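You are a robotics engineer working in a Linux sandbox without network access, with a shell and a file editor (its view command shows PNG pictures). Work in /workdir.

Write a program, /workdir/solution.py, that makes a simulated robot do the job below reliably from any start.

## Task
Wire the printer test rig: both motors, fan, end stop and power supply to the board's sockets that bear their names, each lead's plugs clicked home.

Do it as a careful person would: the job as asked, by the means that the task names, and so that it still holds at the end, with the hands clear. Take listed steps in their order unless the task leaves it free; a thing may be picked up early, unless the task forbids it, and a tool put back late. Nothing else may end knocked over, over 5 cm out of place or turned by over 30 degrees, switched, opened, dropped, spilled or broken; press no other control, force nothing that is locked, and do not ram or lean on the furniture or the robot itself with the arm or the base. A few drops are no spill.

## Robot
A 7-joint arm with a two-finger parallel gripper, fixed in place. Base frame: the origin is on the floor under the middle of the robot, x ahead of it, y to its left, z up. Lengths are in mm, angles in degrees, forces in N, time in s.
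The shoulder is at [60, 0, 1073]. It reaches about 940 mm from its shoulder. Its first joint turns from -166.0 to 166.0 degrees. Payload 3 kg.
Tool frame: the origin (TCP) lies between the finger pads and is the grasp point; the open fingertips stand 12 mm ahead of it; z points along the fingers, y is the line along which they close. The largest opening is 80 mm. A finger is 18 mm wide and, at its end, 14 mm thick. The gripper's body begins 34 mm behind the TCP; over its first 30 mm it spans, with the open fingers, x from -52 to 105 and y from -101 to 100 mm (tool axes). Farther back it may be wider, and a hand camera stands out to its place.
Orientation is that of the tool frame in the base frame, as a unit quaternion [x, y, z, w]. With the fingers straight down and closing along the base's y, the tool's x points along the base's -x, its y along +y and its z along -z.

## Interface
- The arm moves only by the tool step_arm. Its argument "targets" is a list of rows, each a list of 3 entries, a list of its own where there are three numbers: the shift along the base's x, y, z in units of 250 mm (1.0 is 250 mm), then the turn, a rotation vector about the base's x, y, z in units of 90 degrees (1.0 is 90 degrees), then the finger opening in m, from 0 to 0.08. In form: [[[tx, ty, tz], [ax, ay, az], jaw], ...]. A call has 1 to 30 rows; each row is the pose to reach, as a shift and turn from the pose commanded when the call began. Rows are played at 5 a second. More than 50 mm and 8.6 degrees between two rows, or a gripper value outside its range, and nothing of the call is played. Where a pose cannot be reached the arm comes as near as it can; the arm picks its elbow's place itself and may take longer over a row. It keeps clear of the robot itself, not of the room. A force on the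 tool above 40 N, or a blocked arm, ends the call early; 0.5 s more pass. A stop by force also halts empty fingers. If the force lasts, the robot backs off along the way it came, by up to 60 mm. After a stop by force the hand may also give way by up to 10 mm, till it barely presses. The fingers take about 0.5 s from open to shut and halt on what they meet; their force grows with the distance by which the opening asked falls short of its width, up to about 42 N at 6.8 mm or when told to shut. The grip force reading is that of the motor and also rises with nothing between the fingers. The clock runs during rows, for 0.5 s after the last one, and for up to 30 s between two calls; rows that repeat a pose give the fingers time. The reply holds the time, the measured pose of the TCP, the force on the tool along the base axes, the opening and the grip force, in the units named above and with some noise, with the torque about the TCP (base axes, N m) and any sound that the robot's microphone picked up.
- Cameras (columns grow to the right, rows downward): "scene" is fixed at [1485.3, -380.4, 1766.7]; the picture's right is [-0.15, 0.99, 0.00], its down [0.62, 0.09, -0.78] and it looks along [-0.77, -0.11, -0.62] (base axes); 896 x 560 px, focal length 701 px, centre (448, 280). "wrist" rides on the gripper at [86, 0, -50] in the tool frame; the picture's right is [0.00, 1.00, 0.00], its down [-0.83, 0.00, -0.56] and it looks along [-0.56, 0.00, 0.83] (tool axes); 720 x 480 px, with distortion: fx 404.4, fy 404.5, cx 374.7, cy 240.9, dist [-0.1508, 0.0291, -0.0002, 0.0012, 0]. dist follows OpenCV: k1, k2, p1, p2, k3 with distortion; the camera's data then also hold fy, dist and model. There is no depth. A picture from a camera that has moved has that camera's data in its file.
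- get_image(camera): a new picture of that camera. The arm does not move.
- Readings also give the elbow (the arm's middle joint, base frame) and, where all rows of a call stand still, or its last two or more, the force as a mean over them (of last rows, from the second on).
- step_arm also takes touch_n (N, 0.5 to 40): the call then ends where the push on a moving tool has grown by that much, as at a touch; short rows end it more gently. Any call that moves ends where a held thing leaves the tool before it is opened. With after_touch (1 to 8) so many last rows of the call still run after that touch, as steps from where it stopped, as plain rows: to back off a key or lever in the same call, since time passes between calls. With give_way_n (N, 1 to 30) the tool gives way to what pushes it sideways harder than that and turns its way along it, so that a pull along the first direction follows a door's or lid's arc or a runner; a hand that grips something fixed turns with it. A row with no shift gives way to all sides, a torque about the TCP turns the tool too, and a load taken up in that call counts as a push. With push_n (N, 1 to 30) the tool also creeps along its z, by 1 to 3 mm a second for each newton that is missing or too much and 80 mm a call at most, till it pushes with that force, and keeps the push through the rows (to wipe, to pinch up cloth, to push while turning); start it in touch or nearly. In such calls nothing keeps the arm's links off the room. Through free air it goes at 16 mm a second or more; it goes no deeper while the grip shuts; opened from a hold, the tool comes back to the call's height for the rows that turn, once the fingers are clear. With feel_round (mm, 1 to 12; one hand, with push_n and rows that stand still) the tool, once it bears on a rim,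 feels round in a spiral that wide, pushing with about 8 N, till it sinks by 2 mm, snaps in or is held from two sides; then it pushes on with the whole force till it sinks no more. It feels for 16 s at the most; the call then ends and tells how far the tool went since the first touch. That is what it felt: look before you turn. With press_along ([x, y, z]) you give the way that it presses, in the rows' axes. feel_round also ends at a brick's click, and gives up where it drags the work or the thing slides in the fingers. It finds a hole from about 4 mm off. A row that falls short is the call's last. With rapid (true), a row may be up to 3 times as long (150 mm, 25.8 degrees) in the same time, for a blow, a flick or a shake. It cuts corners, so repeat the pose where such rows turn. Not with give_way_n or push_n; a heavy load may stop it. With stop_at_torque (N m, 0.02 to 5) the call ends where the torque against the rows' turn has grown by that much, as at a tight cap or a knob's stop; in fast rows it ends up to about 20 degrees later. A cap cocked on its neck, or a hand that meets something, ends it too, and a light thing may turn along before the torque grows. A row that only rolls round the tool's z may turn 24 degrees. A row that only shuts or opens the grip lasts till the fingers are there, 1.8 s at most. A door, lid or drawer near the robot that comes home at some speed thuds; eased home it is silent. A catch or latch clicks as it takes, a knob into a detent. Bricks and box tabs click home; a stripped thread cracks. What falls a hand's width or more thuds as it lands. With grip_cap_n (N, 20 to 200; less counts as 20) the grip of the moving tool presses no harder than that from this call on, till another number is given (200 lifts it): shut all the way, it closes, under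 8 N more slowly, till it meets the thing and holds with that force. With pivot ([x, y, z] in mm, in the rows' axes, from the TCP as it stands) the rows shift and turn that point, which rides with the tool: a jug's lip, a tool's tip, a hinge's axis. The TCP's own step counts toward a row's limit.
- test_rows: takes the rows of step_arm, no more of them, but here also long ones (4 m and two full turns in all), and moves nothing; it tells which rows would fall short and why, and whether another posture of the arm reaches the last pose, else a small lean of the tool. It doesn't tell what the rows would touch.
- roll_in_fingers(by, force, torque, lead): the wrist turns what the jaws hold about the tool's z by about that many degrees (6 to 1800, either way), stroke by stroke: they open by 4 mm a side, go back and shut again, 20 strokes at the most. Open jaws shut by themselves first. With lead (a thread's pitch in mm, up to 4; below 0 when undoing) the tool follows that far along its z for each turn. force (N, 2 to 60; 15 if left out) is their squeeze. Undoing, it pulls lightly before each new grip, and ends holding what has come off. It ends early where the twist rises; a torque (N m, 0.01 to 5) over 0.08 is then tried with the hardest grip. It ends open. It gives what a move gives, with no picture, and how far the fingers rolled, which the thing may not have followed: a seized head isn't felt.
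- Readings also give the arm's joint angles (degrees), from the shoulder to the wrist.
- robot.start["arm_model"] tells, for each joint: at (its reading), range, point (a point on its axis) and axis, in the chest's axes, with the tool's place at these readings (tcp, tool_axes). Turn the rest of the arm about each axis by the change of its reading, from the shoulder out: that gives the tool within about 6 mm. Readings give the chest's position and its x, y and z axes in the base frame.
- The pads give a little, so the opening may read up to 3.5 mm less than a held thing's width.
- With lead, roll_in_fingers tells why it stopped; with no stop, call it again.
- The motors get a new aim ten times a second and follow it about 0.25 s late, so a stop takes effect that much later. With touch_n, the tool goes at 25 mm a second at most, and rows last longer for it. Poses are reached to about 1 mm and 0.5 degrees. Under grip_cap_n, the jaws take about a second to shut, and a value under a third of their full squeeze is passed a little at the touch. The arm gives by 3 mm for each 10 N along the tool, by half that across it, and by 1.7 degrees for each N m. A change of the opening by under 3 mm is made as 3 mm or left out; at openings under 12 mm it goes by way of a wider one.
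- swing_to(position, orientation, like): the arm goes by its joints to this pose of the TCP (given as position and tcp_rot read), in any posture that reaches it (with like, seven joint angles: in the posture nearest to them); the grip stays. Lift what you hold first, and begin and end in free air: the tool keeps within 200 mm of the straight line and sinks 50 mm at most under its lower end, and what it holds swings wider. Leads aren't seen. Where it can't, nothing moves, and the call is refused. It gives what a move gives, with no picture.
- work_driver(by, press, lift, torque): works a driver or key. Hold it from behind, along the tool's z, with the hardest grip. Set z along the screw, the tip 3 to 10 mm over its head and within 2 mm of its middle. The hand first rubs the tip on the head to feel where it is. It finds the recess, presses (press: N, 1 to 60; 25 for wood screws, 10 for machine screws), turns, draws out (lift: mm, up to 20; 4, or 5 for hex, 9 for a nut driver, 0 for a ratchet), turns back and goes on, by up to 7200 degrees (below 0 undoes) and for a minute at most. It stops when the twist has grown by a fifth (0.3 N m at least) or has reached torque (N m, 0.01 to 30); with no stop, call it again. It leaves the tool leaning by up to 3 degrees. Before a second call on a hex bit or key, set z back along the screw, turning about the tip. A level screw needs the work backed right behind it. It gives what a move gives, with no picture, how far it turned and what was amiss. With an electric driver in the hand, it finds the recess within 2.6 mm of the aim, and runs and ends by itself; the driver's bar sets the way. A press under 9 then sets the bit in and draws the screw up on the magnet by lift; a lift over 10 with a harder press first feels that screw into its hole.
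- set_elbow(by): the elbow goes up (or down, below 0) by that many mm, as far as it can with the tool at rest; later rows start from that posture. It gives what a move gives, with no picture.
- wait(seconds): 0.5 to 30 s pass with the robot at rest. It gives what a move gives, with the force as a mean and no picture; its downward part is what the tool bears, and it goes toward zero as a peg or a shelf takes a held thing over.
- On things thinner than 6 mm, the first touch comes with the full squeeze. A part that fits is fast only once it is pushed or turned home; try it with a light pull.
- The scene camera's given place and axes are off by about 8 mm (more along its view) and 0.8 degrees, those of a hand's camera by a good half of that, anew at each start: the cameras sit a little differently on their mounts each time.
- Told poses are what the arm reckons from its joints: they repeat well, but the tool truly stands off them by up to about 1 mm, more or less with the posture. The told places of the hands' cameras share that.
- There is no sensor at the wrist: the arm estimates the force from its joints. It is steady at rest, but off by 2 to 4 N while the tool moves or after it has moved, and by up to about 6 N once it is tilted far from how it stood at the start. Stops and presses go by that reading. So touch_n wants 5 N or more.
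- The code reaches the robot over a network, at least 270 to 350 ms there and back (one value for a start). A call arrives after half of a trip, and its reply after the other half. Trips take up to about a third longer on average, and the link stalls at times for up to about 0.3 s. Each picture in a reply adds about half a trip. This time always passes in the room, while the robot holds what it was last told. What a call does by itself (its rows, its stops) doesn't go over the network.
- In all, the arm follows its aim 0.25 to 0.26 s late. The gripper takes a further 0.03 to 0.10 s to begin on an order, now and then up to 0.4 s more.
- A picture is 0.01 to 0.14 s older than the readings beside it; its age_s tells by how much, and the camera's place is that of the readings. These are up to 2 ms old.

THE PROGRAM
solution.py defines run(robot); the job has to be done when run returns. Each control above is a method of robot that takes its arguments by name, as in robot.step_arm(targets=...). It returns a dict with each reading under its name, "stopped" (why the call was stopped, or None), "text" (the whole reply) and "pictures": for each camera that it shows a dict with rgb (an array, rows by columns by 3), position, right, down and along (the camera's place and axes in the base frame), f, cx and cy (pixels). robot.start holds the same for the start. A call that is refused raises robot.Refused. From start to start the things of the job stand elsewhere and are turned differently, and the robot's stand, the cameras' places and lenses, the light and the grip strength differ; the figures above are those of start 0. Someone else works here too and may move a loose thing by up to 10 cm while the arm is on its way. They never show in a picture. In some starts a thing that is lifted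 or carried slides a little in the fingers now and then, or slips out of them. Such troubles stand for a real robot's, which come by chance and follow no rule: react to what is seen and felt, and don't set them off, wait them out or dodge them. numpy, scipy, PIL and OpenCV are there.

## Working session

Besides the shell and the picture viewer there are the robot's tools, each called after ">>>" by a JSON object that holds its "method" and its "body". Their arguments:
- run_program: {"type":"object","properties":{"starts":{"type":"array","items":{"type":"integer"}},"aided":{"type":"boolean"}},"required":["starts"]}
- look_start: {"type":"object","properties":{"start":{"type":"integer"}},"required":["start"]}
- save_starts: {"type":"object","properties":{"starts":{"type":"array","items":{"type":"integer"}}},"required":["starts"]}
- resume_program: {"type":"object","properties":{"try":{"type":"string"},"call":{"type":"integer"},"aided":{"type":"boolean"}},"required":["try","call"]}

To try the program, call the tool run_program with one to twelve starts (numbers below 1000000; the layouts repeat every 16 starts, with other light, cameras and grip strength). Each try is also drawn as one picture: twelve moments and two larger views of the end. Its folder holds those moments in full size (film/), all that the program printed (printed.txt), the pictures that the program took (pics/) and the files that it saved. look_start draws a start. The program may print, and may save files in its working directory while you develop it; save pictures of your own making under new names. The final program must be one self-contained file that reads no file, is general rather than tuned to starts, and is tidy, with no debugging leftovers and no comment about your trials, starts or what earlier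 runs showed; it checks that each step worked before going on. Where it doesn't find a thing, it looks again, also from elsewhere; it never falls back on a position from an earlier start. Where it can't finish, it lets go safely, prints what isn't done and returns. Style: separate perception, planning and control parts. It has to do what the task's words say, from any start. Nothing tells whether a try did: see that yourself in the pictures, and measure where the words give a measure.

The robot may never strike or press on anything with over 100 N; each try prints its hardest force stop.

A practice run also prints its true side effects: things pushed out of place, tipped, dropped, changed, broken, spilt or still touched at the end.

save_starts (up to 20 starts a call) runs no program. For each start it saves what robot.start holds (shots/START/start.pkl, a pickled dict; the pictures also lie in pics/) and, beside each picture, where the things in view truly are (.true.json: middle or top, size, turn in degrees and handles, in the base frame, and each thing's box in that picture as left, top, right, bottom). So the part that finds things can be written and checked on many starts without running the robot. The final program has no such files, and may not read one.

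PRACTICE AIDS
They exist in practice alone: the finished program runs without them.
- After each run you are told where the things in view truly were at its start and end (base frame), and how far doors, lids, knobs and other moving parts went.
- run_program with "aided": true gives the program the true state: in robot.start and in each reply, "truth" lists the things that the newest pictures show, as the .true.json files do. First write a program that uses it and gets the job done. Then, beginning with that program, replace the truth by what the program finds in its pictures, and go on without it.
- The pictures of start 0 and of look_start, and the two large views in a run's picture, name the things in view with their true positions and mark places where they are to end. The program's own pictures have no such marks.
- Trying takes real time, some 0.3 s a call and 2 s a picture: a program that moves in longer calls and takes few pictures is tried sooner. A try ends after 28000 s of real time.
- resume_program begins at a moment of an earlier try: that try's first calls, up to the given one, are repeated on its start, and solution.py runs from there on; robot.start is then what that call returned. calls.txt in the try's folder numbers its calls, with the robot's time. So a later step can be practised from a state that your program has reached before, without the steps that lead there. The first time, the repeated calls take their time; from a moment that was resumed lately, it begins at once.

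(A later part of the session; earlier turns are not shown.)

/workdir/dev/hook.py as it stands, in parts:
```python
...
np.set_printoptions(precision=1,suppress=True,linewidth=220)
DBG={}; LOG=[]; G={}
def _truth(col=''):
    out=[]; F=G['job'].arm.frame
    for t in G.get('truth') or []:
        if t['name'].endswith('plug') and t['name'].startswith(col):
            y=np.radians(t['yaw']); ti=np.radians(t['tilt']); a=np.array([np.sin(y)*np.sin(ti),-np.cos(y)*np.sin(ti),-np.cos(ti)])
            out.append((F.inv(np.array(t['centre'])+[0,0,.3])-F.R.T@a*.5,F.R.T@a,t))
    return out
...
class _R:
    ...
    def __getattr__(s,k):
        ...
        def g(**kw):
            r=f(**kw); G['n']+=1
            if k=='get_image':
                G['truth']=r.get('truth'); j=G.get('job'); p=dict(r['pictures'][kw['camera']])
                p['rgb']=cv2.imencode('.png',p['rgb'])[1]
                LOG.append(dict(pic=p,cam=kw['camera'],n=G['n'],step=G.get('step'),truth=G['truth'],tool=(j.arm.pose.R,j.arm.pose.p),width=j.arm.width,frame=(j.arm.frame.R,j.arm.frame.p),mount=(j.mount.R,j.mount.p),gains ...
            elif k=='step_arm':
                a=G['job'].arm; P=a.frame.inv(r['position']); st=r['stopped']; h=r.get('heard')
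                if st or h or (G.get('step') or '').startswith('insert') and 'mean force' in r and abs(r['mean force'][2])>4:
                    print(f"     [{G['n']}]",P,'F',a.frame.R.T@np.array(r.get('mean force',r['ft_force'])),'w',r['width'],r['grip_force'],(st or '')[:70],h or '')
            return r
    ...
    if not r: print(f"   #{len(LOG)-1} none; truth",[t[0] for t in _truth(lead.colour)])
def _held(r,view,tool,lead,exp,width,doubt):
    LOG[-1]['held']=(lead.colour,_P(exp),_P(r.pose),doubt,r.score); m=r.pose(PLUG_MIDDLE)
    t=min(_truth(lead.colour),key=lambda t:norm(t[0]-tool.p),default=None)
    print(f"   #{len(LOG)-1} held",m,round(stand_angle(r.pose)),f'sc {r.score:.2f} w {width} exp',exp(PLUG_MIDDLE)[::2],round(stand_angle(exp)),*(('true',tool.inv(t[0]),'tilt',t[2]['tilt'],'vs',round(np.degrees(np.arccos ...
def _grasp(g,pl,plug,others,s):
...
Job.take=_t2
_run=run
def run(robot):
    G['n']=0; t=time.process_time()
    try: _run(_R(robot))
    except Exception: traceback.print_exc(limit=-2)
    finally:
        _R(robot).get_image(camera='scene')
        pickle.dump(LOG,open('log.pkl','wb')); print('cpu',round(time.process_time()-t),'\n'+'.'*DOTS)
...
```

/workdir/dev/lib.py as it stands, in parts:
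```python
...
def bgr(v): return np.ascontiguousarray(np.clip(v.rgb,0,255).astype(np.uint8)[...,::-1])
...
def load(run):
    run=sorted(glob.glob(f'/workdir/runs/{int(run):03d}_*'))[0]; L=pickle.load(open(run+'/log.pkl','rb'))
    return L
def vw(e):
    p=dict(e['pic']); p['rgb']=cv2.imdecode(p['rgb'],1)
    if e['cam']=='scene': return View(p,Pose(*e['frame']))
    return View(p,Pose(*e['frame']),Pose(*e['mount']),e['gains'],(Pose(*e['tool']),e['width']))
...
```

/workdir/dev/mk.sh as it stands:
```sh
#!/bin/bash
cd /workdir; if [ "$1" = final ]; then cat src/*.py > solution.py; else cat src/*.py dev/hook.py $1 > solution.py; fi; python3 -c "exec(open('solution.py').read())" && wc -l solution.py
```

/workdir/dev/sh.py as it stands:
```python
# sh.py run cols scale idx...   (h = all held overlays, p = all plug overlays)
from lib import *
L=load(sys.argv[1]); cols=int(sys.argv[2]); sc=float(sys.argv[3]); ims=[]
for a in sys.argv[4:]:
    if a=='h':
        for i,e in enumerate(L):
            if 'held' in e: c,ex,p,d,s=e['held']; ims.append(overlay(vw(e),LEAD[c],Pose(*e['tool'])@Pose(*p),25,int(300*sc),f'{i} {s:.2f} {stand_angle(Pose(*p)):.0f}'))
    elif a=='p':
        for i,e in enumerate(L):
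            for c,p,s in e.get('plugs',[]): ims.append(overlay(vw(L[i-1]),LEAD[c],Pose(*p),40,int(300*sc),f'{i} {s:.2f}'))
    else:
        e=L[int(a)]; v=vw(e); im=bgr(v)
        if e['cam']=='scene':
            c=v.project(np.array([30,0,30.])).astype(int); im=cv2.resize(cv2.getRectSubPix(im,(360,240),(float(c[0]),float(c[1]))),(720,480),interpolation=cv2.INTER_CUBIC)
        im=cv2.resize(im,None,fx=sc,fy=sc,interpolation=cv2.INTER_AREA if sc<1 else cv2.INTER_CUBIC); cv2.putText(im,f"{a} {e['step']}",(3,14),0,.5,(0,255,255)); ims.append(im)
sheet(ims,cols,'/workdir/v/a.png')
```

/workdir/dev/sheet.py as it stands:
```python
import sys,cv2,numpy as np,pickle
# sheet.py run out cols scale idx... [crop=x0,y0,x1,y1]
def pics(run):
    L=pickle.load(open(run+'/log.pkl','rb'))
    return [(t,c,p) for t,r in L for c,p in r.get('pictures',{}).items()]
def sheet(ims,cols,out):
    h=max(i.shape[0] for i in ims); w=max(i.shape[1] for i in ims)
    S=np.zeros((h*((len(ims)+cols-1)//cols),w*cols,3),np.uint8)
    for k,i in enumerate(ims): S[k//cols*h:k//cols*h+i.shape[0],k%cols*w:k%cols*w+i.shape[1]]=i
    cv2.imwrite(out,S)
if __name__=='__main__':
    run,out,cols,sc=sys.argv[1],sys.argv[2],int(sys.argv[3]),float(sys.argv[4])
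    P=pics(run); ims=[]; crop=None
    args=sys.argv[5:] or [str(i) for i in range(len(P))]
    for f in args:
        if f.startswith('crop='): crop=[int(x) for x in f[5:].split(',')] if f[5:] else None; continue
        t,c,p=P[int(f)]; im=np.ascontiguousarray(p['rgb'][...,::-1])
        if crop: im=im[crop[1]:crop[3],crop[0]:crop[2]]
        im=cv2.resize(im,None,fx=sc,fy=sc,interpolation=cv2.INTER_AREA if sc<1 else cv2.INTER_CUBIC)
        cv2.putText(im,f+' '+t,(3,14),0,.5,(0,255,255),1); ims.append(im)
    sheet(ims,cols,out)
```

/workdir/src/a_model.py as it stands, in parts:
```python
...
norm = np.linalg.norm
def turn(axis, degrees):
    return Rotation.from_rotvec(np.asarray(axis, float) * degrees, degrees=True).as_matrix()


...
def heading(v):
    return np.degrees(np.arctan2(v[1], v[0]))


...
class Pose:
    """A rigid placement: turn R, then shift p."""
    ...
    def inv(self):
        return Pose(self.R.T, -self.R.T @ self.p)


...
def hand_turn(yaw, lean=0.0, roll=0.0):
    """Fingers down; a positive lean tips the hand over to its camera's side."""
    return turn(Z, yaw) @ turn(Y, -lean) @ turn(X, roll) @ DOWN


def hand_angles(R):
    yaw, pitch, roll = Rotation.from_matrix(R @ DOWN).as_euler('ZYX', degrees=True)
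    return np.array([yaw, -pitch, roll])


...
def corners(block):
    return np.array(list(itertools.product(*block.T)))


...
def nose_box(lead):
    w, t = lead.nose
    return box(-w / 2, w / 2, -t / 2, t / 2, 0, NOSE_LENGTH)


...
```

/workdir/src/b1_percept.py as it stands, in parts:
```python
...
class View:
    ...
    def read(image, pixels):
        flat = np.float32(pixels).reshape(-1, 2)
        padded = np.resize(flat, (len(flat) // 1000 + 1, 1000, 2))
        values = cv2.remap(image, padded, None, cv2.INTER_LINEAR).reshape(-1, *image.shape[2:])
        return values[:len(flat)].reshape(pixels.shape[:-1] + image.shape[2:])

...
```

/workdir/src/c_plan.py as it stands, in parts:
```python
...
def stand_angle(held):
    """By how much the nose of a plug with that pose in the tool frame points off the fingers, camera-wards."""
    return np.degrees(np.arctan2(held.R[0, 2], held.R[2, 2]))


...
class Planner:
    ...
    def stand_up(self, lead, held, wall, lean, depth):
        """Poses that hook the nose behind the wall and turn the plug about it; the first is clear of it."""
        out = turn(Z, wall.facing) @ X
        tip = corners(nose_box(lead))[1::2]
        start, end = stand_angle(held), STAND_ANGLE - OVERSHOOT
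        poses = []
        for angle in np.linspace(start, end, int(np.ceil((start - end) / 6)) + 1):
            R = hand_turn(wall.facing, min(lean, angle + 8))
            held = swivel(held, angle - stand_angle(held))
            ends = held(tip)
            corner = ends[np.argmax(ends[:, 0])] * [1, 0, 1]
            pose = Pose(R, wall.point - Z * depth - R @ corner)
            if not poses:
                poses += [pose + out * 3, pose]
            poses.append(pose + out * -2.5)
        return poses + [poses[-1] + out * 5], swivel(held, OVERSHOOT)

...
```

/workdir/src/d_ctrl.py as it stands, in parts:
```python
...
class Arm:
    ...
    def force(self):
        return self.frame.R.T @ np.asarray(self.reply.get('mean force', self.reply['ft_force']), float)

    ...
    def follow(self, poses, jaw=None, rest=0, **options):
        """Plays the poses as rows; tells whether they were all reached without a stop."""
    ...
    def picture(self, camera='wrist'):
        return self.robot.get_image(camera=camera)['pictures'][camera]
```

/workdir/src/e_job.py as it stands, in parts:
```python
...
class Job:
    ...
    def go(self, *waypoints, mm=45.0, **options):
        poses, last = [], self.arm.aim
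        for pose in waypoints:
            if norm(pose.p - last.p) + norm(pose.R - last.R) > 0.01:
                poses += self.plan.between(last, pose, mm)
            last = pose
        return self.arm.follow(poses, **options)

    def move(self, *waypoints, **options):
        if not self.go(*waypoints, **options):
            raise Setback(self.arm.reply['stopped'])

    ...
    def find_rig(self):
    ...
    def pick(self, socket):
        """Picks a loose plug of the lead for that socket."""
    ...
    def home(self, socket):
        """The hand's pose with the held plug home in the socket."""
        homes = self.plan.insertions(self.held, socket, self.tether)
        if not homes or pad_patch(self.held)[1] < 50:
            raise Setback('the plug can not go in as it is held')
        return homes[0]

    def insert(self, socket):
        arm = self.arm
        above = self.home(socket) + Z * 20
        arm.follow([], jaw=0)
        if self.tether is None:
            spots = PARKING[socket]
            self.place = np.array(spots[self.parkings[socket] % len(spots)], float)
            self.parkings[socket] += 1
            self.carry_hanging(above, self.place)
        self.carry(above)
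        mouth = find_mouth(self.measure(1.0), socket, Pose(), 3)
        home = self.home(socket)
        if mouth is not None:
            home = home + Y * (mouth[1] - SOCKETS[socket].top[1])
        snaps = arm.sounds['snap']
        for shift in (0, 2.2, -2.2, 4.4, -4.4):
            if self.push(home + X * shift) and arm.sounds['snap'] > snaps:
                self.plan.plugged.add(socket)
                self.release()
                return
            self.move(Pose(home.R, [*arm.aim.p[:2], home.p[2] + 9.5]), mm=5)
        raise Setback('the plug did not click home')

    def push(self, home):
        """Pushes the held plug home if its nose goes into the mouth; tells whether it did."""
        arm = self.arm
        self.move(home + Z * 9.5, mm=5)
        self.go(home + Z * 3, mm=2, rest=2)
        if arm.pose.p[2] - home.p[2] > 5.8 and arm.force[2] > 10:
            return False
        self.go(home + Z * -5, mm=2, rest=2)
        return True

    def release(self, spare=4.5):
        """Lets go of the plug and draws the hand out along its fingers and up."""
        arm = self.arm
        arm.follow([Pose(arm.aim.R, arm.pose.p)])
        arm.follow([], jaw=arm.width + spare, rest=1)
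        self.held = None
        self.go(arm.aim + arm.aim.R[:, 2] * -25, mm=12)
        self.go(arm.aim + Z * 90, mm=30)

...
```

```bash
cd /workdir && cut -c1-170 runs/013_start4/printed.txt | head -150
```

```text
[0|0] find_rig red 
   rig [513.9  -3.8 879.8] 0.1 mount [ -4.3   2.5 -10.8] [-0.07, 0.22, 0.3] [1.0099999904632568, 1.0, 0.9900000095367432]
[10|14] pick red board FAN
   #7 plug [ 35.  260.    5.3] dir 167 dip 0 roll 1 sc 0.93 err [ 1.   1.4 -0.2] 1
   #7 plug [ 24.6 213.2   5.2] dir 168 dip 0 roll 1 sc 0.93 err [ 1.6  1.6 -0.3] 1
   grasp [-12.5  -0.    0. ] [ 37.9 259.4  13. ] open 28 w 16.0 cost 1.6 others 148
   grasp [-32.5  -0.    0. ] [ 27.5 212.6  13. ] open 35 w 16.0 cost 4.3 others 33
   took w 15.4 f 20.1 off [ 0.   0.  -0.3]
   #9 held [0.5 1.5 7. ] 99 sc 0.52 w 15.4 exp [2.8 7.4] 90 true [-0.7  0.1  6.2] tilt 90 vs 100
[23|34] stand_up red board FAN
   walls [(4.9, [27.0, 133.0, 50.0], 0), (7.0, [91.0, 42.0, 60.0], 0)]
   #10 held [-6.1  1.4  9.4] 23 sc 0.73 w 15.4 exp [-2.7 10.1] 25 true [-4.7 -0.2  8.5] tilt 4 vs 6
[28|48] insert red board FAN
   #11 held [-7.5  1.  10.4] 32 sc 0.71 w 15.4 exp [-6.1  9.4] 23 true [-5.3 -0.9  8.4] tilt 2 vs 9
   mouth [0.5 0.2 0. ]
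     [36] [-11.7  -0.7  45.3] F [ 0.4 -0.2  6.7] w 15.4 30.7  
     [37] [-11.8  -0.7  43.1] F [-0.3 -1.2 21. ] w 15.4 31.0  
     [40] [-9.8 -1.  46.1] F [ 0.4 -0.3  7.6] w 15.4 30.4  
     [41] [-12.2  -1.   44. ] F [-5.6 -2.1 22.4] w 15.4 31.1  
     [45] [-14.9  -0.6  42.4] F [-2.1 -1.5 20. ] w 15.4 31.0  
     [48] [-7.5 -1.1 44.7] F [0.9 0.6 4.2] w 15.4 30.9  
     [49] [-8.5 -1.  43.2] F [-2.6 -1.1 21.6] w 15.4 30.9  
     [53] [-16.5  -0.6  41.5] F [-1.6 -0.4 16.4] w 15.4 31.2  
fan lead: the plug did not click home
[55|98] put_down red 
[64|117] pick red board FAN
   #14 plug [ 22.3 340.6   4.9] dir 161 dip 0 roll 2 sc 0.93 err [ 1.2  1.  -0.6] 0
   #14 plug [ 41.8 235.5   6.3] dir 131 dip -1 roll 4 sc 0.92 err [ 1.   1.2 -0.2] 1
   grasp [-19.  -0.   0.] [ 25.2 339.6  13. ] open 29 w 16.0 cost 9.6 others 1206
   grasp [-48.9  -0.    0. ] [ 43.8 233.3  13. ] open 29 w 16.0 cost 1.7 others 55
   took w 15.4 f 18.3 off [ 0.1  0.  -0.1]
   #16 held [3.8 1.5 7. ] 91 sc 0.75 w 15.4 exp [3.1 6.4] 91 true [3.  0.2 6.6] tilt 90 vs 91
[77|137] stand_up red board FAN
   walls [(2.0, [27.0, 133.0, 50.0], 0), (3.4, [8.0, 66.0, 25.0], 0)]
   #17 held [-2.7  1.3 10. ] 29 sc 0.64 w 15.4 exp [ 0.2 11.3] 25 true [-2.8 -0.3  8.6] tilt 2 vs 0
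[82|148] insert red board FAN
   #18 held [-3.5  0.9 10.1] 26 sc 0.77 w 15.4 exp [-2.7 10. ] 29 true [-3.  -0.5  9.8] tilt 2 vs 3
   mouth [0.1 0.2 0. ]
     [90] [-7.4 -0.6 48.2] F [0.7 1.7 7.9] w 15.4 18.7  
     [91] [-7.5 -0.7 42.2] F [-0.8  0.4 14.8] w 15.4 19.0  snap
[95|174] pick red FAN
   #21 plug [ 79.8 138.7  46.6] dir 21 dip 1 roll 4 sc 0.92 err [-0.1  0.9  0.1] 179
   grasp [-158.7   -0.     0. ] [ 77.  137.6  54. ] open 29 w 16.0 cost 9.6 others 2570
   took w 15.4 f 19.8 off [ 0.2 -0.   0.2]
   #23 held [ 2.9 -0.1  7.1] 92 sc 0.83 w 15.4 exp [2.9 7.7] 89 true [2.6 0.8 6.7] tilt 90 vs 92
[109|199] stand_up red FAN
   walls [(0.2, [71.0, -104.0, 24.0], 0), (1.2, [7.0, -128.0, 24.0], 0)]
   #24 held [3.7 1.1 6.7] -8 sc 0.45 w 15.4 exp [-0.7 11.2] 25 true [ 1.9 -0.8  6. ] tilt 59 vs 37
[116|219] insert red FAN
   #25 held [3.1 1.  5.7] -9 sc 0.37 w 15.4 exp [3.7 6.7] -8 true [ 1.7 -0.8  7.1] tilt 96 vs 1
   mouth [0.5 0.1 0. ]
     [122] [  67.7 -105.6   37.1] F [0.1 0.5 8.3] w 15.4 19.8  
     [126] [  70.1 -104.9   36.8] F [-2.2 -0.2  8.8] w 15.4 19.9  
     [130] [  65.3 -105.5   37.5] F [-2.5  1.3  9. ] w 15.4 20.1  
     [134] [  71.9 -105.2   36.6] F [-2.9  1.1  6.3] w 15.4 20.1  
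     [138] [  63.  -105.    38.1] F [-4.1 -0.2 11.2] w 15.4 20.1  
fan lead: the plug did not click home
[140|260] put_down red 
[147|272] pick red FAN
   #28 plug [81.1 86.6 34.2] dir -101 dip 28 roll 6 sc 0.92 err [ 0.8  1.5 -0.5] 4
   grasp [ 89.4 -20.   -0. ] [81.6 90.9 40.3] open 31 w 16.0 cost 4.1 others 477
     [157] [81.4 97.6 59.2] F [-0.5  1.3  3. ] w 30.8 0.1 stopped in row 2: the force on the tool changed by as much as was aske 
   took w 30.8 f 0.1 off [-0.1  6.7 18.7]
fan lead: something is in the way of the fingers
[161|294] pick red FAN
   #32 plug [80.9 78.7 22.6] dir -106 dip 43 roll 27 sc 0.90 err [ 0.7  1.7 -0.2] 14
   grasp [ 94.1 -20.    0. ] [81.4 82.5 29.3] open 29 w 16.0 cost 5.8 others 314
     [171] [81.5 82.9 32.4] F [-0.1 -0.2  2.1] w 29.2 0.7 stopped in row 4: the force on the tool changed by as much as was aske 
   took w 14.3 f 0.8 off [-0.2  1.8  4.4]
fan lead: the fingers did not close squarely on the plug
[176|320] pick red FAN
   #36 plug [72.5 73.9 15.1] dir -132 dip -2 roll 2 sc 0.92 err [ 0.9  1.9 -0.4] 1
   grasp None
fan lead: no plug can be gripped where it lies, so it is laid anew
[182|328] unplug red board FAN
   took w 15.4 f 18.9 off [-0.  -0.5 -0.3]
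     [187] [-4.3  0.4 66.5] F [ 0.3  0.7 -0.6] w 15.4 18.8  pop
   #37 held [-1.3  1.1  8.4] 24 sc 0.78 w 15.4 exp [-1.1  7.8] 25 true [-0.3 -0.6  7.3] tilt 0 vs 1
[188|345] insert red board FAN
   #38 held [-1.3  1.2  8.1] 27 sc 0.79 w 15.4 exp [-1.3  8.4] 24 true [-0.5 -0.8  7.5] tilt 3 vs 2
   mouth [0.2 0.2 0. ]
     [196] [-4.5 -0.4 46.2] F [-2.1 -1.6  9.2] w 15.4 18.4  
     [197] [-4.3 -0.4 40.4] F [-13.6  -3.6  32.2] w 15.4 19.2 stopped in row 6: the force on the tool passed its limit at 40 N (the  snap
[201|371] pick red FAN
   #41 plug [47.7  8.3 16.5] dir -70 dip 4 roll 20 sc 0.80 err [ 0.8  1.1 -1. ] 1
   grasp None
fan lead: no plug can be gripped where it lies, so it is laid anew
[207|378] unplug red board FAN
   took w 15.4 f 18.2 off [ 0.3 -0.8 -0.3]
     [212] [-4.1 -0.8 66.5] F [1.1 1.  0. ] w 15.4 31.1  pop
   #42 held [-1.5  1.1  8.4] 22 sc 0.85 w 15.4 exp [-0.8  7.7] 25 true [-0.1 -0.4  7.2] tilt 0 vs 3
[213|399] insert red board FAN
   #43 held [-1.9  1.5  9.2] 31 sc 0.74 w 15.4 exp [-1.5  8.4] 22 true [-0.7 -0.8  7. ] tilt 5 vs 9
   mouth [-0.1  0.5  0. ]
     [221] [-6.  -0.8 46.9] F [1.1 1.6 8.5] w 15.4 31.4  
     [222] [-5.9 -0.6 42. ] F [ 0.   2.  19.5] w 15.4 31.3  snap
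[226|426] pick red FAN
   #46 plug [54.4 32.6 17.5] dir -74 dip -7 roll 18 sc 0.91 err [ 1.3  1.4 -0.9] 5
   grasp None
fan lead: no plug can be gripped where it lies, so it is laid anew
[232|431] unplug red board FAN
   took w 15.4 f 18.5 off [ 0.8 -0.5  0.1]
     [237] [-3.9 -0.6 67. ] F [-0.1  0.7 -0.4] w 15.4 19.0  pop
   #47 held [0.  1.1 7.6] 19 sc 0.81 w 15.4 exp [-0.2  7.8] 25 true [ 0.7 -0.6  6.3] tilt 3 vs 6
[238|448] insert red board FAN
   #48 held [-0.   0.9  7.3] 18 sc 0.77 w 15.4 exp [0.  7.6] 19 true [ 1.  -0.8  6.1] tilt 2 vs 1
   mouth [0.1 0.2 0. ]
     [246] [-1.2 -0.7 47.5] F [ 3.2 -1.3  7.5] w 15.4 18.3  
     [247] [-1.4 -0.6 41.9] F [-5.8 -1.6 16.9] w 15.4 18.9  snap
[251|474] pick red FAN
   #51 plug [54.2 57.2 16.4] dir -78 dip -3 roll 13 sc 0.91 err [ 1.1  2.  -1. ] 4
   grasp None
fan lead: no plug can be gripped where it lies, so it is laid anew
[257|479] unplug red board FAN
   took w 15.4 f 19.4 off [ 0.9 -0.5 -0.3]
     [262] [-4.4 -0.3 66.7] F [ 0.9 -0.1 -1.1] w 15.4 19.8  pop
   #52 held [-1.3  1.2  8.3] 33 sc 0.79 w 15.4 exp [-0.3  7.4] 25 true [-0.8 -0.9  6.7] tilt 3 vs 8
[263|497] insert red board FAN
   #53 held [-1.3  0.6  8.5] 33 sc 0.67 w 15.4 exp [-1.3  8.3] 33 true [-0.1 -0.9  7.2] tilt 5 vs 0
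   mouth [0. 0. 0.]
     [271] [-6.3 -0.7 46.2] F [-4.4  0.4 10.6] w 15.4 19.1  
     [272] [-5.7 -0.5 40.7] F [-2.4  0.4 19.6] w 15.4 18.9  snap
[276|523] pick red FAN
   #56 plug [53.5 40.8 17.7] dir -72 dip -4 roll 18 sc 0.91 err [ 0.5  1.6 -0.7] 4
   grasp None
fan lead: no plug can be gripped where it lies, so it is laid anew
[282|529] unplug red board FAN
   took w 15.4 f 19.4 off [ 0.7 -0.5 -0.4]
     [287] [-3.5 -0.6 67.1] F [ 0.4  1.1 -1.4] w 15.4 19.5  pop
   #57 held [-0.2  1.1  7.9] 22 sc 0.78 w 15.4 exp [-0.5  7.4] 25 true [ 0.2 -0.6  6.6] tilt 2 vs 3
[288|547] insert red board FAN
   #58 held [-0.8  0.8  8.2] 22 sc 0.80 w 15.4 exp [-0.2  7.9] 22 true [ 0.9 -0.6  6.9] tilt 2 vs 0
   mouth [-0.2  0.1  0. ]
     [296] [-2.8 -0.6 47.2] F [-0.8  1.1  5.2] w 15.4 19.5  
     [297] [-2.9 -0.7 41.5] F [-4.1  0.6 12.3] w 15.4 19.2  snap
[301|573] pick red FAN
   #61 plug [53.8 32.1 18.2] dir -72 dip -4 roll 19 sc 0.90 err [ 0.8  1.9 -0.2] 4
   grasp None
fan lead: no plug can be gripped where it lies, so it is laid anew
[307|579] unplug red board FAN
   took w 15.4 f 18.6 off [ 0.8 -0.7 -0.7]
     [312] [-3.4 -0.8 66.9] F [ 0.4  0.7 -0.9] w 15.4 19.2  pop
   #62 held [-0.6  1.1  7.8] 25 sc 0.83 w 15.4 exp [-0.5  7.1] 25 true [ 0.2 -0.4  6.4] tilt 1 vs 0
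[313|599] insert red board FAN
   #63 held [-0.9  0.7  7.8] 29 sc 0.76 w 15.4 exp [-0.6  7.8] 25 true [-0.4 -0.5  6.7] tilt 4 vs 4
   mouth [0.2 0.2 0. ]
     [321] [-4.4 -0.7 46.8] F [-4.  -0.7  9.1] w 15.4 19.2  
     [322] [-4.4 -0.8 40.6] F [-2.4  2.6 18.4] w 15.4 19.3  snap
[326|625] pick red FAN
   #66 plug [53.6 37.5 18.1] dir -78 dip -3 roll 23 sc 0.91 err [ 0.5  1.3 -0.3] 5
```

```bash
cd /workdir && cut -c1-200 runs/013_start1/printed.txt | head -40; grep -n -i "fall\|short" runs/013_start1/printed.txt | head -3
```

```text
[0|0] find_rig red 
   rig [713.3  -4.9 878.8] 0.13 mount [3.7 1.5 7. ] [0.06, 0.38, -0.28] [0.9800000190734863, 1.0199999809265137, 1.0]
[12|18] pick red board FAN
   #8 plug [ 23.1 239.8   5.3] dir 177 dip -1 roll 1 sc 0.94 err [ 1.4 -0.  -1.2] 1
   #8 plug [ 25.7 287.8   5.5] dir 177 dip -1 roll 2 sc 0.94 err [ 0.9 -0.  -1. ] 1
   grasp [16.8 -0.   0. ] [ 26.1 239.6  13. ] open 35 w 16.0 cost 4.5 others 16
   grasp [-3.2 -0.   0. ] [ 28.7 287.6  13. ] open 29 w 16.0 cost 1.6 others 47
   took w 15.5 f 19.8 off [ 0.3 -0.1  0.1]
   #10 held [6.1 0.4 6.9] 91 sc 0.61 w 15.5 exp [3.1 7.5] 91 true [6.5 0.2 5.5] tilt 89 vs 91
[25|38] stand_up red board FAN
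   walls [(2.1, [27.0, 133.0, 50.0], 0), (3.5, [8.0, 66.0, 25.0], 0)]
   #11 held [-0.1  0.6 10.8] 28 sc 0.76 w 15.5 exp [ 2.1 12.1] 25 true [ 0.2 -0.   8.6] tilt 6 vs 1
[30|49] insert red board FAN
   #12 held [-1.7  0.6 12.2] 27 sc 0.76 w 15.2 exp [-0.1 10.8] 28 true [-0.9 -0.4  9.3] tilt 4 vs 2
   mouth [-0.3  0.3  0. ]
     [38] [-6.6 -0.5 50.5] F [ 0.5 -0.6  4.2] w 15.2 40.7  
     [39] [-6.7 -0.2 47.5] F [-1.9 -0.5 13.4] w 15.2 41.3  
     [42] [-5.4 -0.4 50.7] F [-4.6  0.5  5.5] w 15.2 40.9  
     [43] [-5.5 -0.1 47.6] F [-7.9  0.5 13.7] w 15.2 40.8  
     [46] [-9.2 -0.2 51.1] F [-2.1 -0.4  5. ] w 15.2 40.6  
     [47] [-9.3 -0.2 51. ] F [-5.4 -0.2 18.3] w 15.2 41.1  
     [51] [-2.8 -0.3 50.9] F [-6.1  0.2 17.9] w 15.2 40.8  
     [55] [-11.6  -0.5  51. ] F [-4.8 -0.7 18.1] w 15.2 41.4  
fan lead: the plug did not click home
[57|98] put_down red 
[66|116] pick red board FAN
   #15 plug [  8.1 248.5   6.5] dir 55 dip 0 roll 7 sc 0.93 err [ 0.1  0.1 -1. ] 0
   #15 plug [ 49.  313.6   5.8] dir 119 dip -5 roll 2 sc 0.92 err [-0.6  0.3 -0.6] 5
   grasp [-145.1   -0.     0. ] [  6.4 246.1  13. ] open 35 w 16.0 cost 5.4 others 74
   grasp [-60.9  -0.    0. ] [ 50.5 311.   13. ] open 29 w 16.0 cost 2.4 others 481
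   took w 14.0 f 0.1 off [-0.7 -0.9 41.2]
fan lead: the fingers did not close squarely on the plug
[82|142] pick red board FAN
   #19 plug [  8.3 248.6   5.9] dir 55 dip 0 roll 8 sc 0.93 err [ 0.3  0.2 -1.6] 0
   #19 plug [ 49.5 313.7   5. ] dir 118 dip -3 roll 0 sc 0.92 err [-0.2  0.4 -1.4] 4
   grasp [-145.1   -0.     0. ] [  6.6 246.2  13. ] open 35 w 16.0 cost 5.5 others 75
   grasp [-61.7  -0.    0. ] [ 50.9 311.1  13. ] open 28 w 16.0 cost 2.2 others 501
   took w 14.0 f 0.0 off [-0.3 -1.1 41.1]
fan lead: the fingers did not close squarely on the plug
[99|175] pick red board FAN
```

```bash
cd /workdir && cut -c1-150 runs/013_start4/printed.txt | sed -n '151,240p' | grep -v "mouth\|walls"; python3 dev/sh.py 13 4 0.45 20 22 24 25 27 40 45 50 2>&1 | tail -1; ls -d runs/013*
```

```text
   grasp None
fan lead: no plug can be gripped where it lies, so it is laid anew
[332|631] unplug red board FAN
   took w 15.4 f 20.1 off [ 0.7 -0.6 -0.6]
     [337] [-3.3 -0.6 66.8] F [-0.  -0.3 -1.1] w 15.4 19.9  pop
   #67 held [-0.3  1.   7.6] 24 sc 0.81 w 15.4 exp [-0.6  7.2] 25 true [ 0.3 -0.6  6.3] tilt 0 vs 1
[338|648] insert red board FAN
   #68 held [-0.9  1.1  7.5] 25 sc 0.77 w 15.4 exp [-0.3  7.6] 24 true [ 0.2 -0.4  6.2] tilt 1 vs 0
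     [346] [-3.4 -0.6 47. ] F [-5.9 -0.4  9.7] w 15.4 19.5  
     [347] [-3.3 -0.7 40.8] F [-6.8  0.6 16.7] w 15.4 20.4  snap
[351|674] pick green board Y MOTOR
   #71 plug [ 24.  296.8   5.2] dir 157 dip -4 roll 6 sc 0.93 err [ 1.   1.3 -0.2] 5
   #71 plug [ 46.9 353.6   5.9] dir 156 dip -5 roll 8 sc 0.92 err [0.8 1.1 0.4] 5
   grasp [-23.3  -0.    0. ] [ 26.8 295.6  13. ] open 30 w 16.0 cost 2.6 others 32
   grasp [-24.5  -0.    0. ] [ 49.7 352.4  13. ] open 31 w 16.0 cost 2.9 others 74
   took w 15.4 f 19.3 off [ 1.2 -0.5  0.1]
   #73 held [5.1 1.4 7.8] 92 sc 0.81 w 15.4 exp [4.3 7.9] 91 true [ 5.  -0.2  6.9] tilt 90 vs 92
[364|691] stand_up green board Y MOTOR
   #74 held [ 0.   0.6 10. ] 31 sc 0.72 w 15.4 exp [ 0.7 12.7] 25 true [-0.6 -0.6  9.4] tilt 2 vs 2
[369|703] insert green board Y MOTOR
   #75 held [-0.2  0.9 10.4] 32 sc 0.70 w 15.4 exp [ 0. 10.] 31 true [-0.1 -0.5  9.5] tilt 0 vs 1
     [377] [-4.8 32.1 49.3] F [-1.5  0.1  6.2] w 15.4 19.3  
     [378] [-5.  32.4 43.7] F [-2.8  1.3 13.6] w 15.4 19.0  snap
[382|728] pick green Y MOTOR
   #78 plug [ 86.3 155.6  46.3] dir 12 dip 1 roll 2 sc 0.93 err [-0.6  0.9 -0.2] 179
   grasp [-167.6   -0.     0. ] [ 83.3 155.   54. ] open 29 w 16.0 cost 9.5 others 1917
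   took w 15.4 f 20.4 off [ 0.6 -0.4 -0.3]
   #80 held [ 1.2 -0.5  7.6] 90 sc 0.56 w 15.4 exp [2.5 7.4] 89 true [2.9 1.1 5.8] tilt 90 vs 90
[396|751] stand_up green Y MOTOR
   #81 held [-1.7  0.8  9.6] 13 sc 0.61 w 15.4 exp [-2.3 10.8] 25 true [-4.  -0.9 10.4] tilt 5 vs 16
[403|770] insert green Y MOTOR
   #82 held [-4.4  0.7 10.3] 23 sc 0.75 w 15.2 exp [-1.7  9.6] 13 true [-4.1 -1.2  9.6] tilt 11 vs 9
     [408] [ 75.5 -39.   83.6] F [-0.5  0.6  6.2] w 15.2 31.2  
     [409] [ 75.5 -38.8  78. ] F [-1.8  0.9  9.6] w 15.2 31.1  snap
[413|786] pick yellow board POWER
   #85 none; truth [array([ -32.9, -255.1,    5.5]), array([ -28.9, -302.1,    5.5])]
   #88 none; truth [array([ -32.9, -255.1,    5.5]), array([ -28.9, -302.1,    5.5])]
   #91 plug [ -26.3 -301.     4.9] dir -175 dip -2 roll 1 sc 0.92 err [ 2.7  1.1 -0.6] 2
   #91 plug [ -30.3 -253.1    4.6] dir -175 dip -1 roll 2 sc 0.91 err [ 2.6  2.1 -0.9] 1
   grasp [ 5.2 -0.   0. ] [ -23.3 -300.8   13. ] open 28 w 16.0 cost 1.8 others 15
   grasp [ 5.1 -0.   0. ] [ -27.3 -252.8   13. ] open 29 w 16.0 cost 1.7 others 26
   took w 15.4 f 19.7 off [ 0.6 -0.5  0.1]
   #93 held [4.1 0.9 7.4] 90 sc 0.79 w 15.4 exp [3.6 8.4] 91 true [ 6.1 -0.6  6.1] tilt 90 vs 90
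[438|818] stand_up yellow board POWER
   #94 held [-1.   1.  11.3] 26 sc 0.81 w 15.4 exp [ 0.2 11.8] 25 true [-2.  -0.5 11.8] tilt 18 vs 3
[443|829] insert yellow board POWER
   #95 held [-1.2  0.9 11.2] 27 sc 0.68 w 15.2 exp [-1.  11.3] 26 true [-2.  -0.9 11.4] tilt 21 vs 1
     [451] [-4.9 65.2 50.6] F [ 0.1 -1.2  9.9] w 15.2 31.3  
     [452] [-0.2 65.1 46.7] F [ 6.   0.4 22.6] w 15.2 31.5  
     [455] [-2.7 65.1 48.3] F [1.6 0.1 4.2] w 15.2 30.9  
     [456] [ 1.4 65.2 44.6] F [ 8.8  0.7 13.4] w 15.2 31.0  
     [460] [-6.2 65.5 43.6] F [-5.8 -0.9 18. ] w 15.2 30.8  
     [464] [ 1.3 64.5 43.5] F [-2.9 -2.2 18.4] w 15.2 31.3  
     [468] [-10.3  65.   40.4] F [-1.5  0.7  4.5] w 15.2 31.2  
power lead: the plug did not click home
[470|882] put_down yellow 
[479|902] pick yellow board POWER
   #98 plug [ 46.2 297.3   4.4] dir 53 dip 0 roll 5 sc 0.91 err [ 0.3  0.2 -1.1] 179
   #98 plug [ 33.  246.7  10.8] dir 150 dip -14 roll 68 sc 0.89 err [ 1.   1.  -0.5] 30
   grasp [-136.9   -0.     0. ] [ 44.4 294.9  13. ] open 32 w 16.0 cost 2.8 others 52
   grasp [-40. -20.   0.] [ 38.2 243.1  19.5] open 30 w 11.0 cost 7.5 others 166
   took w 15.4 f 18.5 off [ 0.7 -0.7 -0.2]
   #100 held [3.9 0.8 6.8] 103 sc 0.85 w 15.4 exp [2.9 8.1] 90 true [2.6 0.5 5. ] tilt 95 vs 102
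[493|924] stand_up yellow board POWER
   #101 held [3.5 0.9 7.3] 2 sc 0.41 w 15.4 exp [-0.2 12.1] 25 true [ 2.3 -0.6  5. ] tilt 66 vs 27
[499|942] insert yellow board POWER
     [503] [ 22.8 129.7  65.3] F [-1.   0.5  8.5] w 15.2 31.3 stopped in row 3: the force on the tool passed its limit at 46 N (the  
power lead: stopped in row 3: the force on the tool passed its limit at 46 N (the readings are from after the stop); the commanded pose is now the mea
[504|951] put_down yellow 
     [507] [ 21.9 118.   64.7] F [-0.4  1.5  3.2] w 15.2 31.0 stopped in row 5: the force on the tool passed its limit at 53 N (the  
power lead: while putting it down, stopped in row 5: the force on the tool passed its limit at 53 N (the readings are from after the stop); the comman
[511|962] pick yellow board POWER
   #104 plug [ 72.8 204.6   8.5] dir 76 dip -2 roll 51 sc 0.90 err [ 0.2  0.5 -1. ] 177
   grasp [-94.3 -10.    8. ] [ 70.4 200.   18.8] open 34 w 11.0 cost 13.9 others 23
   took w 7.8 f 0.1 off [-55.2 -23.  116. ]
power lead: the fingers did not close squarely on the plug
Traceback (most recent call last):
  File "solution.py", line 1443, in _t2
    try: _t(j,*a)
         ~~^^^^^^
  File "solution.py", line 1204, in take
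    raise Setback('the fingers did not close squarely on the plug')
runs/013_start1
runs/013_start4
```

```bash
cd /workdir && sed -i "s|run=sorted(glob.glob(f'/workdir/runs/{int(run):03d}_\*'))\[0\]|a,_,b=str(run).partition('.'); run=sorted(glob.glob(f'/workdir/runs/{int(a):03d}_start'+(b or '*')))[0]|" dev/lib.py && cat > dev/t6.py <<'E'
from lib import *
L=load(sys.argv[1]); ims=[]
for i in map(int,sys.argv[2:]):
    e=L[i]; v=vw(e); im=bgr(v)[200:480,265:485]; im=(255*(im/255.)**0.6).astype(np.uint8)
    im=cv2.resize(im,None,fx=1.45,fy=1.45,interpolation=cv2.INTER_CUBIC); cv2.putText(im,str(i),(3,14),0,.5,(0,255,255)); ims.append(im)
sheet(ims,4,'/workdir/v/b.png')
E
cd dev; python3 t6.py 13.4 94 95 81 82 74 17 24 101; python3 sh.py 13.4 4 0.45 20 22 24 25 27 40 45 50
```

```text
(no output)
```

View /workdir/v/b.png

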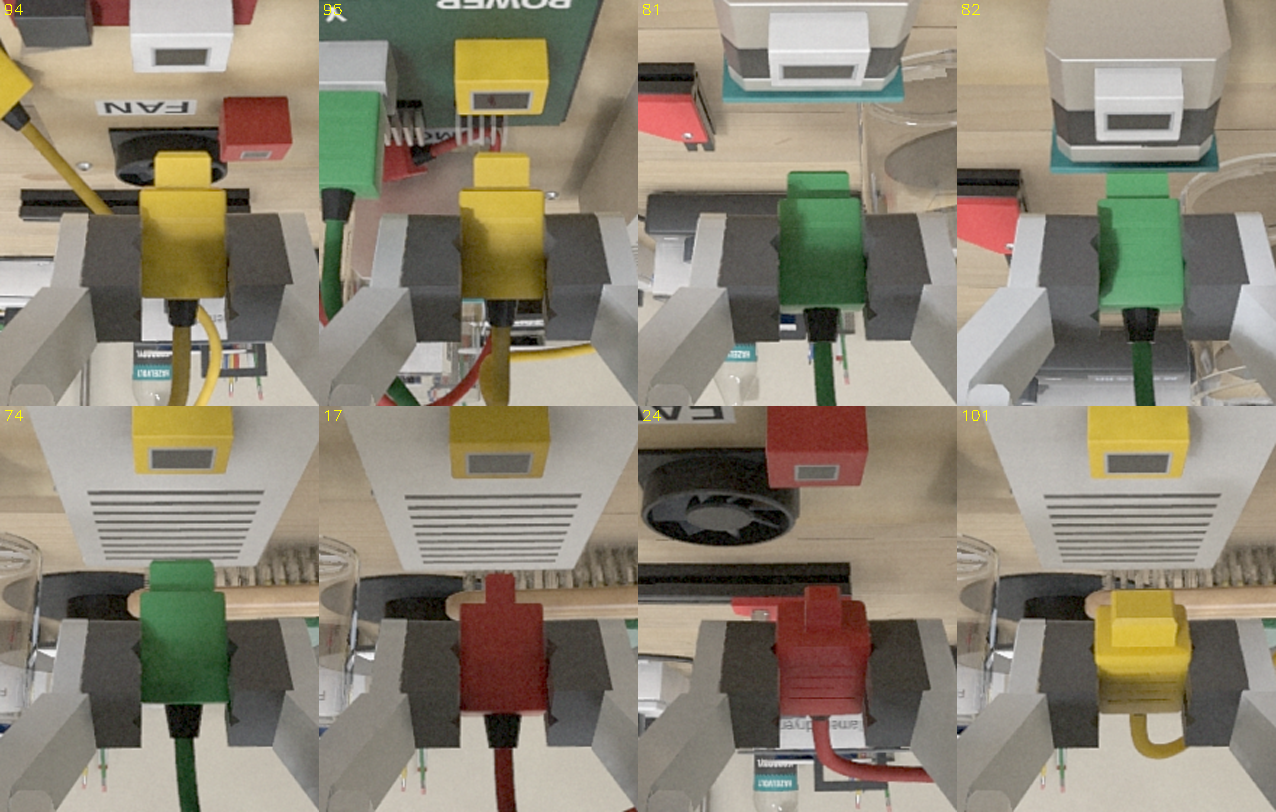

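View /workdir/v/a.png

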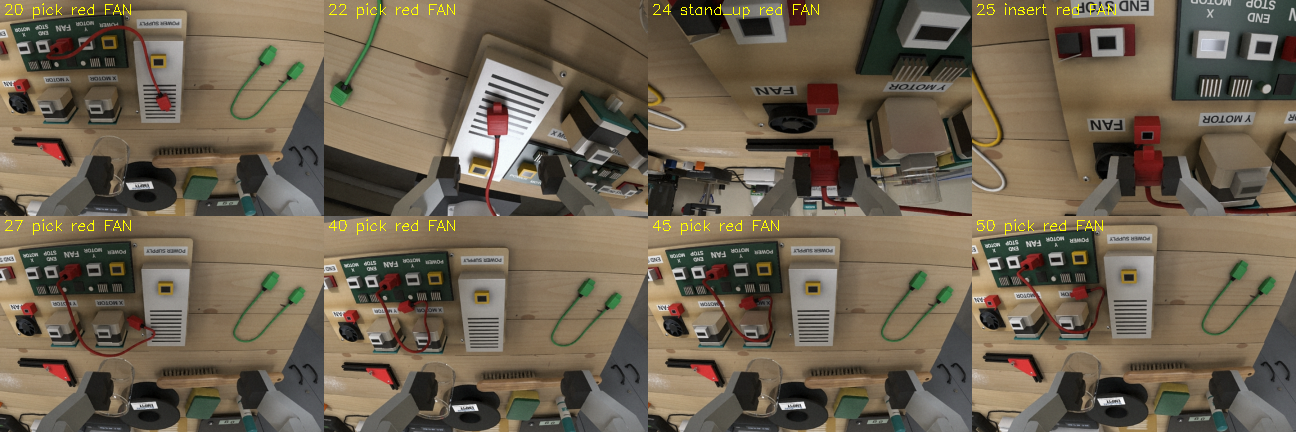

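```bash
cd /workdir && python3 - <<'E'
p='src/c_plan.py'; s=open(p).read()
s=s.replace("""        tip = corners(nose_box(lead))[1::2]
        start, end""","""        tip = corners(nose_box(lead))[1::2]
        tip = tip[np.argmax(held(tip) @ turn(Y, stand_angle(held)) @ X)]
        start, end""")
s=s.replace("""            ends = held(tip)
            corner = ends[np.argmax(ends[:, 0])] * [1, 0, 1]
            pose = Pose(R, wall.point - Z * depth - R @ corner)
""","""            pose = Pose(R, wall.point - Z * depth - R @ (held(tip) * [1, 0, 1]))
""")
open(p,'w').write(s)
p='src/e_job.py'; s=open(p).read()
s=s.replace("""        snaps = arm.sounds['snap']
        for shift in (0, 2.2, -2.2, 4.4, -4.4):
            if self.push(home + X * shift) and arm.sounds['snap'] > snaps:
""","""        for shift in (0, 2.2, -2.2, 4.4, -4.4):
            if self.push(home + X * shift):
""")
a=s.index("    def push(self"); b=s.index("    def release(")
s=s[:a]+'''    def push(self, home):
        """Pushes the held plug in if its nose finds the mouth; tells whether it clicked home."""
        arm = self.arm
        snaps = arm.sounds['snap']
        self.move(home + Z * 9.5, mm=5)
        self.go(home + Z * 3, mm=2, rest=2)
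        if arm.pose.p[2] - home.p[2] > 5.8 and arm.force[2] > 10:
            return False
        for _ in range(5):
            if arm.sounds['snap'] > snaps or arm.force[2] > 26:
                break
            self.go(arm.aim + Z * -np.clip((28 - arm.force[2]) / 4.5, 1, 5), mm=1.5, rest=2)
        return arm.sounds['snap'] > snaps

'''+s[b:]
open(p,'w').write(s)
p='dev/hook.py'; s=open(p).read()
s=s.replace("""                if st or h or""","""                print(G['n'],G.get('step'),len(kw['targets']),{k:v for k,v in kw.items() if k!='targets'},'jaw',round(kw['targets'][-1][2]*1000,1),P,hand_angles(a.frame.R.T@Rotation.from_quat(r['tcp_rot']).as_matrix()),'F',a.frame.R.T@np.array(r.get('mean force',r['ft_force'])),r['width'],r['grip_force'],np.round(r['joint angles']),'|',re.sub(r'(?m)^(time_s|position|tcp_rot|ft_force|moment|width|grip_force|joint angles|elbow|chest \\w+|mean force):.*$','',r['text']).replace('\\n',' ').strip()[:300],file=CL,flush=True)
                if st or h or""")
s=s.replace("DBG={}; LOG=[]; G={}","DBG={}; LOG=[]; G={}; CL=None")
s=s.replace("    G['n']=0; t=time.process_time()","    global CL\n    G['n']=0; t=time.process_time(); CL=open('calls.log','w')")
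s=s.replace("""*(('true',tool.inv(t[0]),'tilt',t[2]['tilt'],'vs',round(np.degrees(np.arccos(-(tool@r.pose).R[2,2])))) if t else ()))""","""*(('true',tool.inv(t[0]),_beta(tool,t,r.pose)) if t else ()))""")
s=s.replace("def _held(","""def _beta(tool,t,held):
    a=tool.R.T@t[1]; a=a*np.sign(a@[.7,0,.7]); return round(np.degrees(np.arctan2(a[0],a[2]))),round(np.degrees(np.arcsin(a[1])))
def _held(""")
s=s.replace("_run=run\n","""_lg=Job.let_go
class Enough(Exception): pass
def _lg2(j):
    G['setbacks']=G.get('setbacks',0)+1
    if G['setbacks']>MAXSET: raise Enough()
    _lg(j)
Job.let_go=_lg2; MAXSET=6
_run=run
""")
open(p,'w').write(s)
E
cat > dev/x3.py <<'E'
def _p2(j,tag):
    j.arm.picture('scene'); ts=sorted(_truth(j.lead.colour),key=lambda t:-norm(t[0]-j.arm.pose.p))
    if not ts or norm(ts[0][0]-j.arm.pose.p)<25: return f'{tag} ?'
    m,a,t=ts[0]; return f"{tag} {np.round(m).astype(int)} ax{round(heading(a))%180}/{t['tilt']} h{t['foot_top_z'][1]-t['foot_top_z'][0]:.0f}"
def _run(robot):
    j=Job(robot); j.find_rig(); arm=j.arm; s='board FAN'
    j.pick(s); j.stand_up(s)
    for jaw in (0,6,0,9,0):
        arm.follow([],jaw=jaw,rest=2); print('jaw',jaw,arm.reply['grip_force'])
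    goal=j.home(s)+Z*9
    def trial(spot,via=None,h=205):
        low=Pose(goal.R,np.array(spot,float)+Z*h); out=[]
        j.go(*[Pose(goal.R,[*p.p[:2],310]) for p in (arm.aim,low)],mm=35,rest=5); 
        o=_p2(j,'hang'); out.append(o+f' hand {np.round(arm.aim.p[:2])}')
        j.go(low,mm=18); out.append(_p2(j,'low'))
        if via is not None:
            low=Pose(goal.R,via); j.go(low,mm=14); out.append(_p2(j,'via'))
        way=goal.p-low.p
        j.go(*(low + way * [np.sin(a), np.sin(a), 1 - np.cos(a)] for a in np.linspace(0, np.pi / 2, 15)[1:])); out.append(_p2(j,'end'))
        print(' | '.join(out))
    trial((65,122,41)); trial((65,122,41)); trial((65,122,41),(-30,130,170)); trial((65,122,41),(-30,130,170))
    trial((40,90,41)); trial((40,90,41),(-50,100,170)); trial((40,200,0)); trial((40,260,0)); trial((40,200,0),(-50,180,150))
    j.go(arm.aim+Z*200); j.go(Pose(hand_turn(0),[200,0,330]),Pose(hand_turn(0),[400,0,330]))
E
dev/mk.sh dev/x3.py
```

```text
1490 solution.py
```

>>> {"method": "run_program", "body": {"starts": [7], "aided": true}}

```text
start 7: the program ran to its end; ended at 184 s after 98 calls; force stops 0; side effects: rig red lead b is still touched; picture: runs/014_start7/film.png
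truly, at the start (base frame, mm): green motor lead middle [778.0, 259.0, 883.0]; green plug middle [723.0, 311.0, 885.0], turned -116.0 degrees; green plug middle [702.0, 268.0, 885.0], turned -116.0 degrees; red fan lead middle [654.0, 221.0, 883.0]; red plug middle [583.0, 251.0, 885.0], turned -95.0 degrees; red plug middle [580.0, 203.0, 885.0], turned -95.0 degrees; yellow power lead middle [749.0, -300.0, 883.0]; yellow plug middle [673.0, -292.0, 885.0], turned -78.0 degrees; yellow plug middle [683.0, -339.0, 885.0], turned -78.0 degrees; white switch lead middle [660.0, -448.0, 883.0]; white plug middle [597.0, -405.0, 885.0], turned -108.0 degrees; white plug middle [584.0, -450.0, 885.0], turned -105.0 degrees; blue motor lead middle [686.0, -512.0, 883.0]; blue plug middle [612.0, -509.0, 885.0], turned -74.0 degrees; blue plug middle [619.0, -547.0, 885.0], turned -78.0 degrees; wire brush middle [840.0, 190.0, 900.0], turned -87.0 degrees
truly, at the end (base frame, mm): green motor lead middle [778.0, 259.0, 883.0]; green plug middle [723.0, 311.0, 885.0], turned -116.0 degrees; green plug middle [702.0, 268.0, 885.0], turned -116.0 degrees; red fan lead middle [600.0, -158.0, 1038.0]; red plug middle [585.0, -156.0, 911.0], turned -171.0 degrees; red plug middle [568.0, -177.0, 1101.0], turned -91.0 degrees; yellow power lead middle [749.0, -300.0, 883.0]; yellow plug middle [673.0, -292.0, 885.0], turned -78.0 degrees; yellow plug middle [683.0, -339.0, 885.0], turned -78.0 degrees; white switch lead middle [660.0, -448.0, 883.0]; white plug middle [597.0, -405.0, 885.0], turned -108.0 degrees; white plug middle [584.0, -450.0, 885.0], turned -105.0 degrees; blue motor lead middle [686.0, -512.0, 883.0]; blue plug middle [612.0, -509.0, 885.0], turned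 -74.0 degrees; blue plug middle [619.0, -547.0, 885.0], turned -78.0 degrees; frame corner screw middle [820.0, -178.0, 902.0], turned to 0.0 degrees (shut 0.0, open 1440.0)
truly, parts that move: frame corner screw turns from 0 (shut) to 1440 (open) degrees: 0 at the start, 0 to 0 on the way, 0 at the end
[0|0] find_rig red 
   rig [613.3 -54.3 879.4] -0.17 mount [ 6.7 -0.9  5.2] [-0.36, -0.31, 0.36] [0.9599999785423279, 0.9900000095367432, 1.059999942779541]
[10|15] pick red board FAN
   #7 plug [-29.4 305.7   5.8] dir 176 dip -3 roll 4 sc 0.94 err [ 1.3  0.5 -0.1] 3
   #7 plug [-33.1 257.9   5.7] dir 175 dip -2 roll 1 sc 0.94 err [ 0.4  0.8 -0.2] 2
   grasp [-4.4 -0.   0. ] [-26.4 305.4  13. ] open 29 w 16.0 cost 2.1 others 46
   grasp [-4.6 -0.   0. ] [-30.2 257.7  13. ] open 28 w 16.0 cost 2.0 others 17
   took w 15.3 f 18.8 off [-0.3 -0.2 -0.2]
   #9 held [3.2 1.4 6.3] 93 sc 0.67 w 15.3 exp [2.7 7.1] 91 true [2.9 0.3 5.9] (91, 1)
[23|36] stand_up red board FAN
   walls [(2.7, [27.0, 133.0, 50.0], 0), (4.9, [91.0, 42.0, 60.0], 0)]
   #10 held [0.6 0.8 8.9] 47 sc 0.62 w 15.6 exp [-0.1 10.5] 25 true [-0.3  0.1  8.5] (50, 0)
jaw 0 19.4
jaw 6 19.0
jaw 0 18.8
jaw 9 19.0
jaw 0 18.9
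hang [ 92 157 131] ax109/6 h35 hand [ 65. 122.] | low [ 93 152  64] ax107/6 h35 | end [ 85 121  48] ax99/85 h14
hang [47 65 87] ax98/10 h35 hand [ 65. 122.] | low [48 24 27] ax105/5 h33 | end [50  5 17] ax80/90 h15
hang [-7 12 91] ax105/15 h37 hand [ 65. 122.] | low [16 21 34] ax108/14 h36 | via [14 25 28] ax155/52 h34 | end [13 16 28] ax170/51 h31
hang [26 17 87] ax102/6 h35 hand [ 65. 122.] | low [22 22 35] ax106/9 h35 | via [16 29 30] ax135/37 h36 | end [12 17 28] ax0/52 h34
hang [ 6 -6 87] ax101/3 h34 hand [40. 90.] | low [-1 -8 43] ax108/15 h37 | end [ -8 -21  30] ax102/37 h37
hang [ 2 -4 88] ax98/4 h35 hand [40. 90.] | low [-1 -8 43] ax104/14 h37 | via [-14  -1  36] ax139/59 h28 | end [-29 -30  24] ax8/79 h20
hang [-10  77  90] ax109/14 h37 hand [ 40. 200.] | low [ 0 99 54] ax117/36 h36 | end [-12  86  21] ax89/80 h17
hang [  4 168  85] ax103/3 h34 hand [ 40. 260.] | low [  0 190  17] ax118/20 h37 | end [-78  36   8] ax137/80 h16
hang [  2 117  86] ax101/4 h34 hand [ 40. 200.] | low [  5 111  54] ax117/51 h34 | via [-72 122  16] ax24/39 h37 | end [-68  76   7] ax110/84 h15
cpu 9
```

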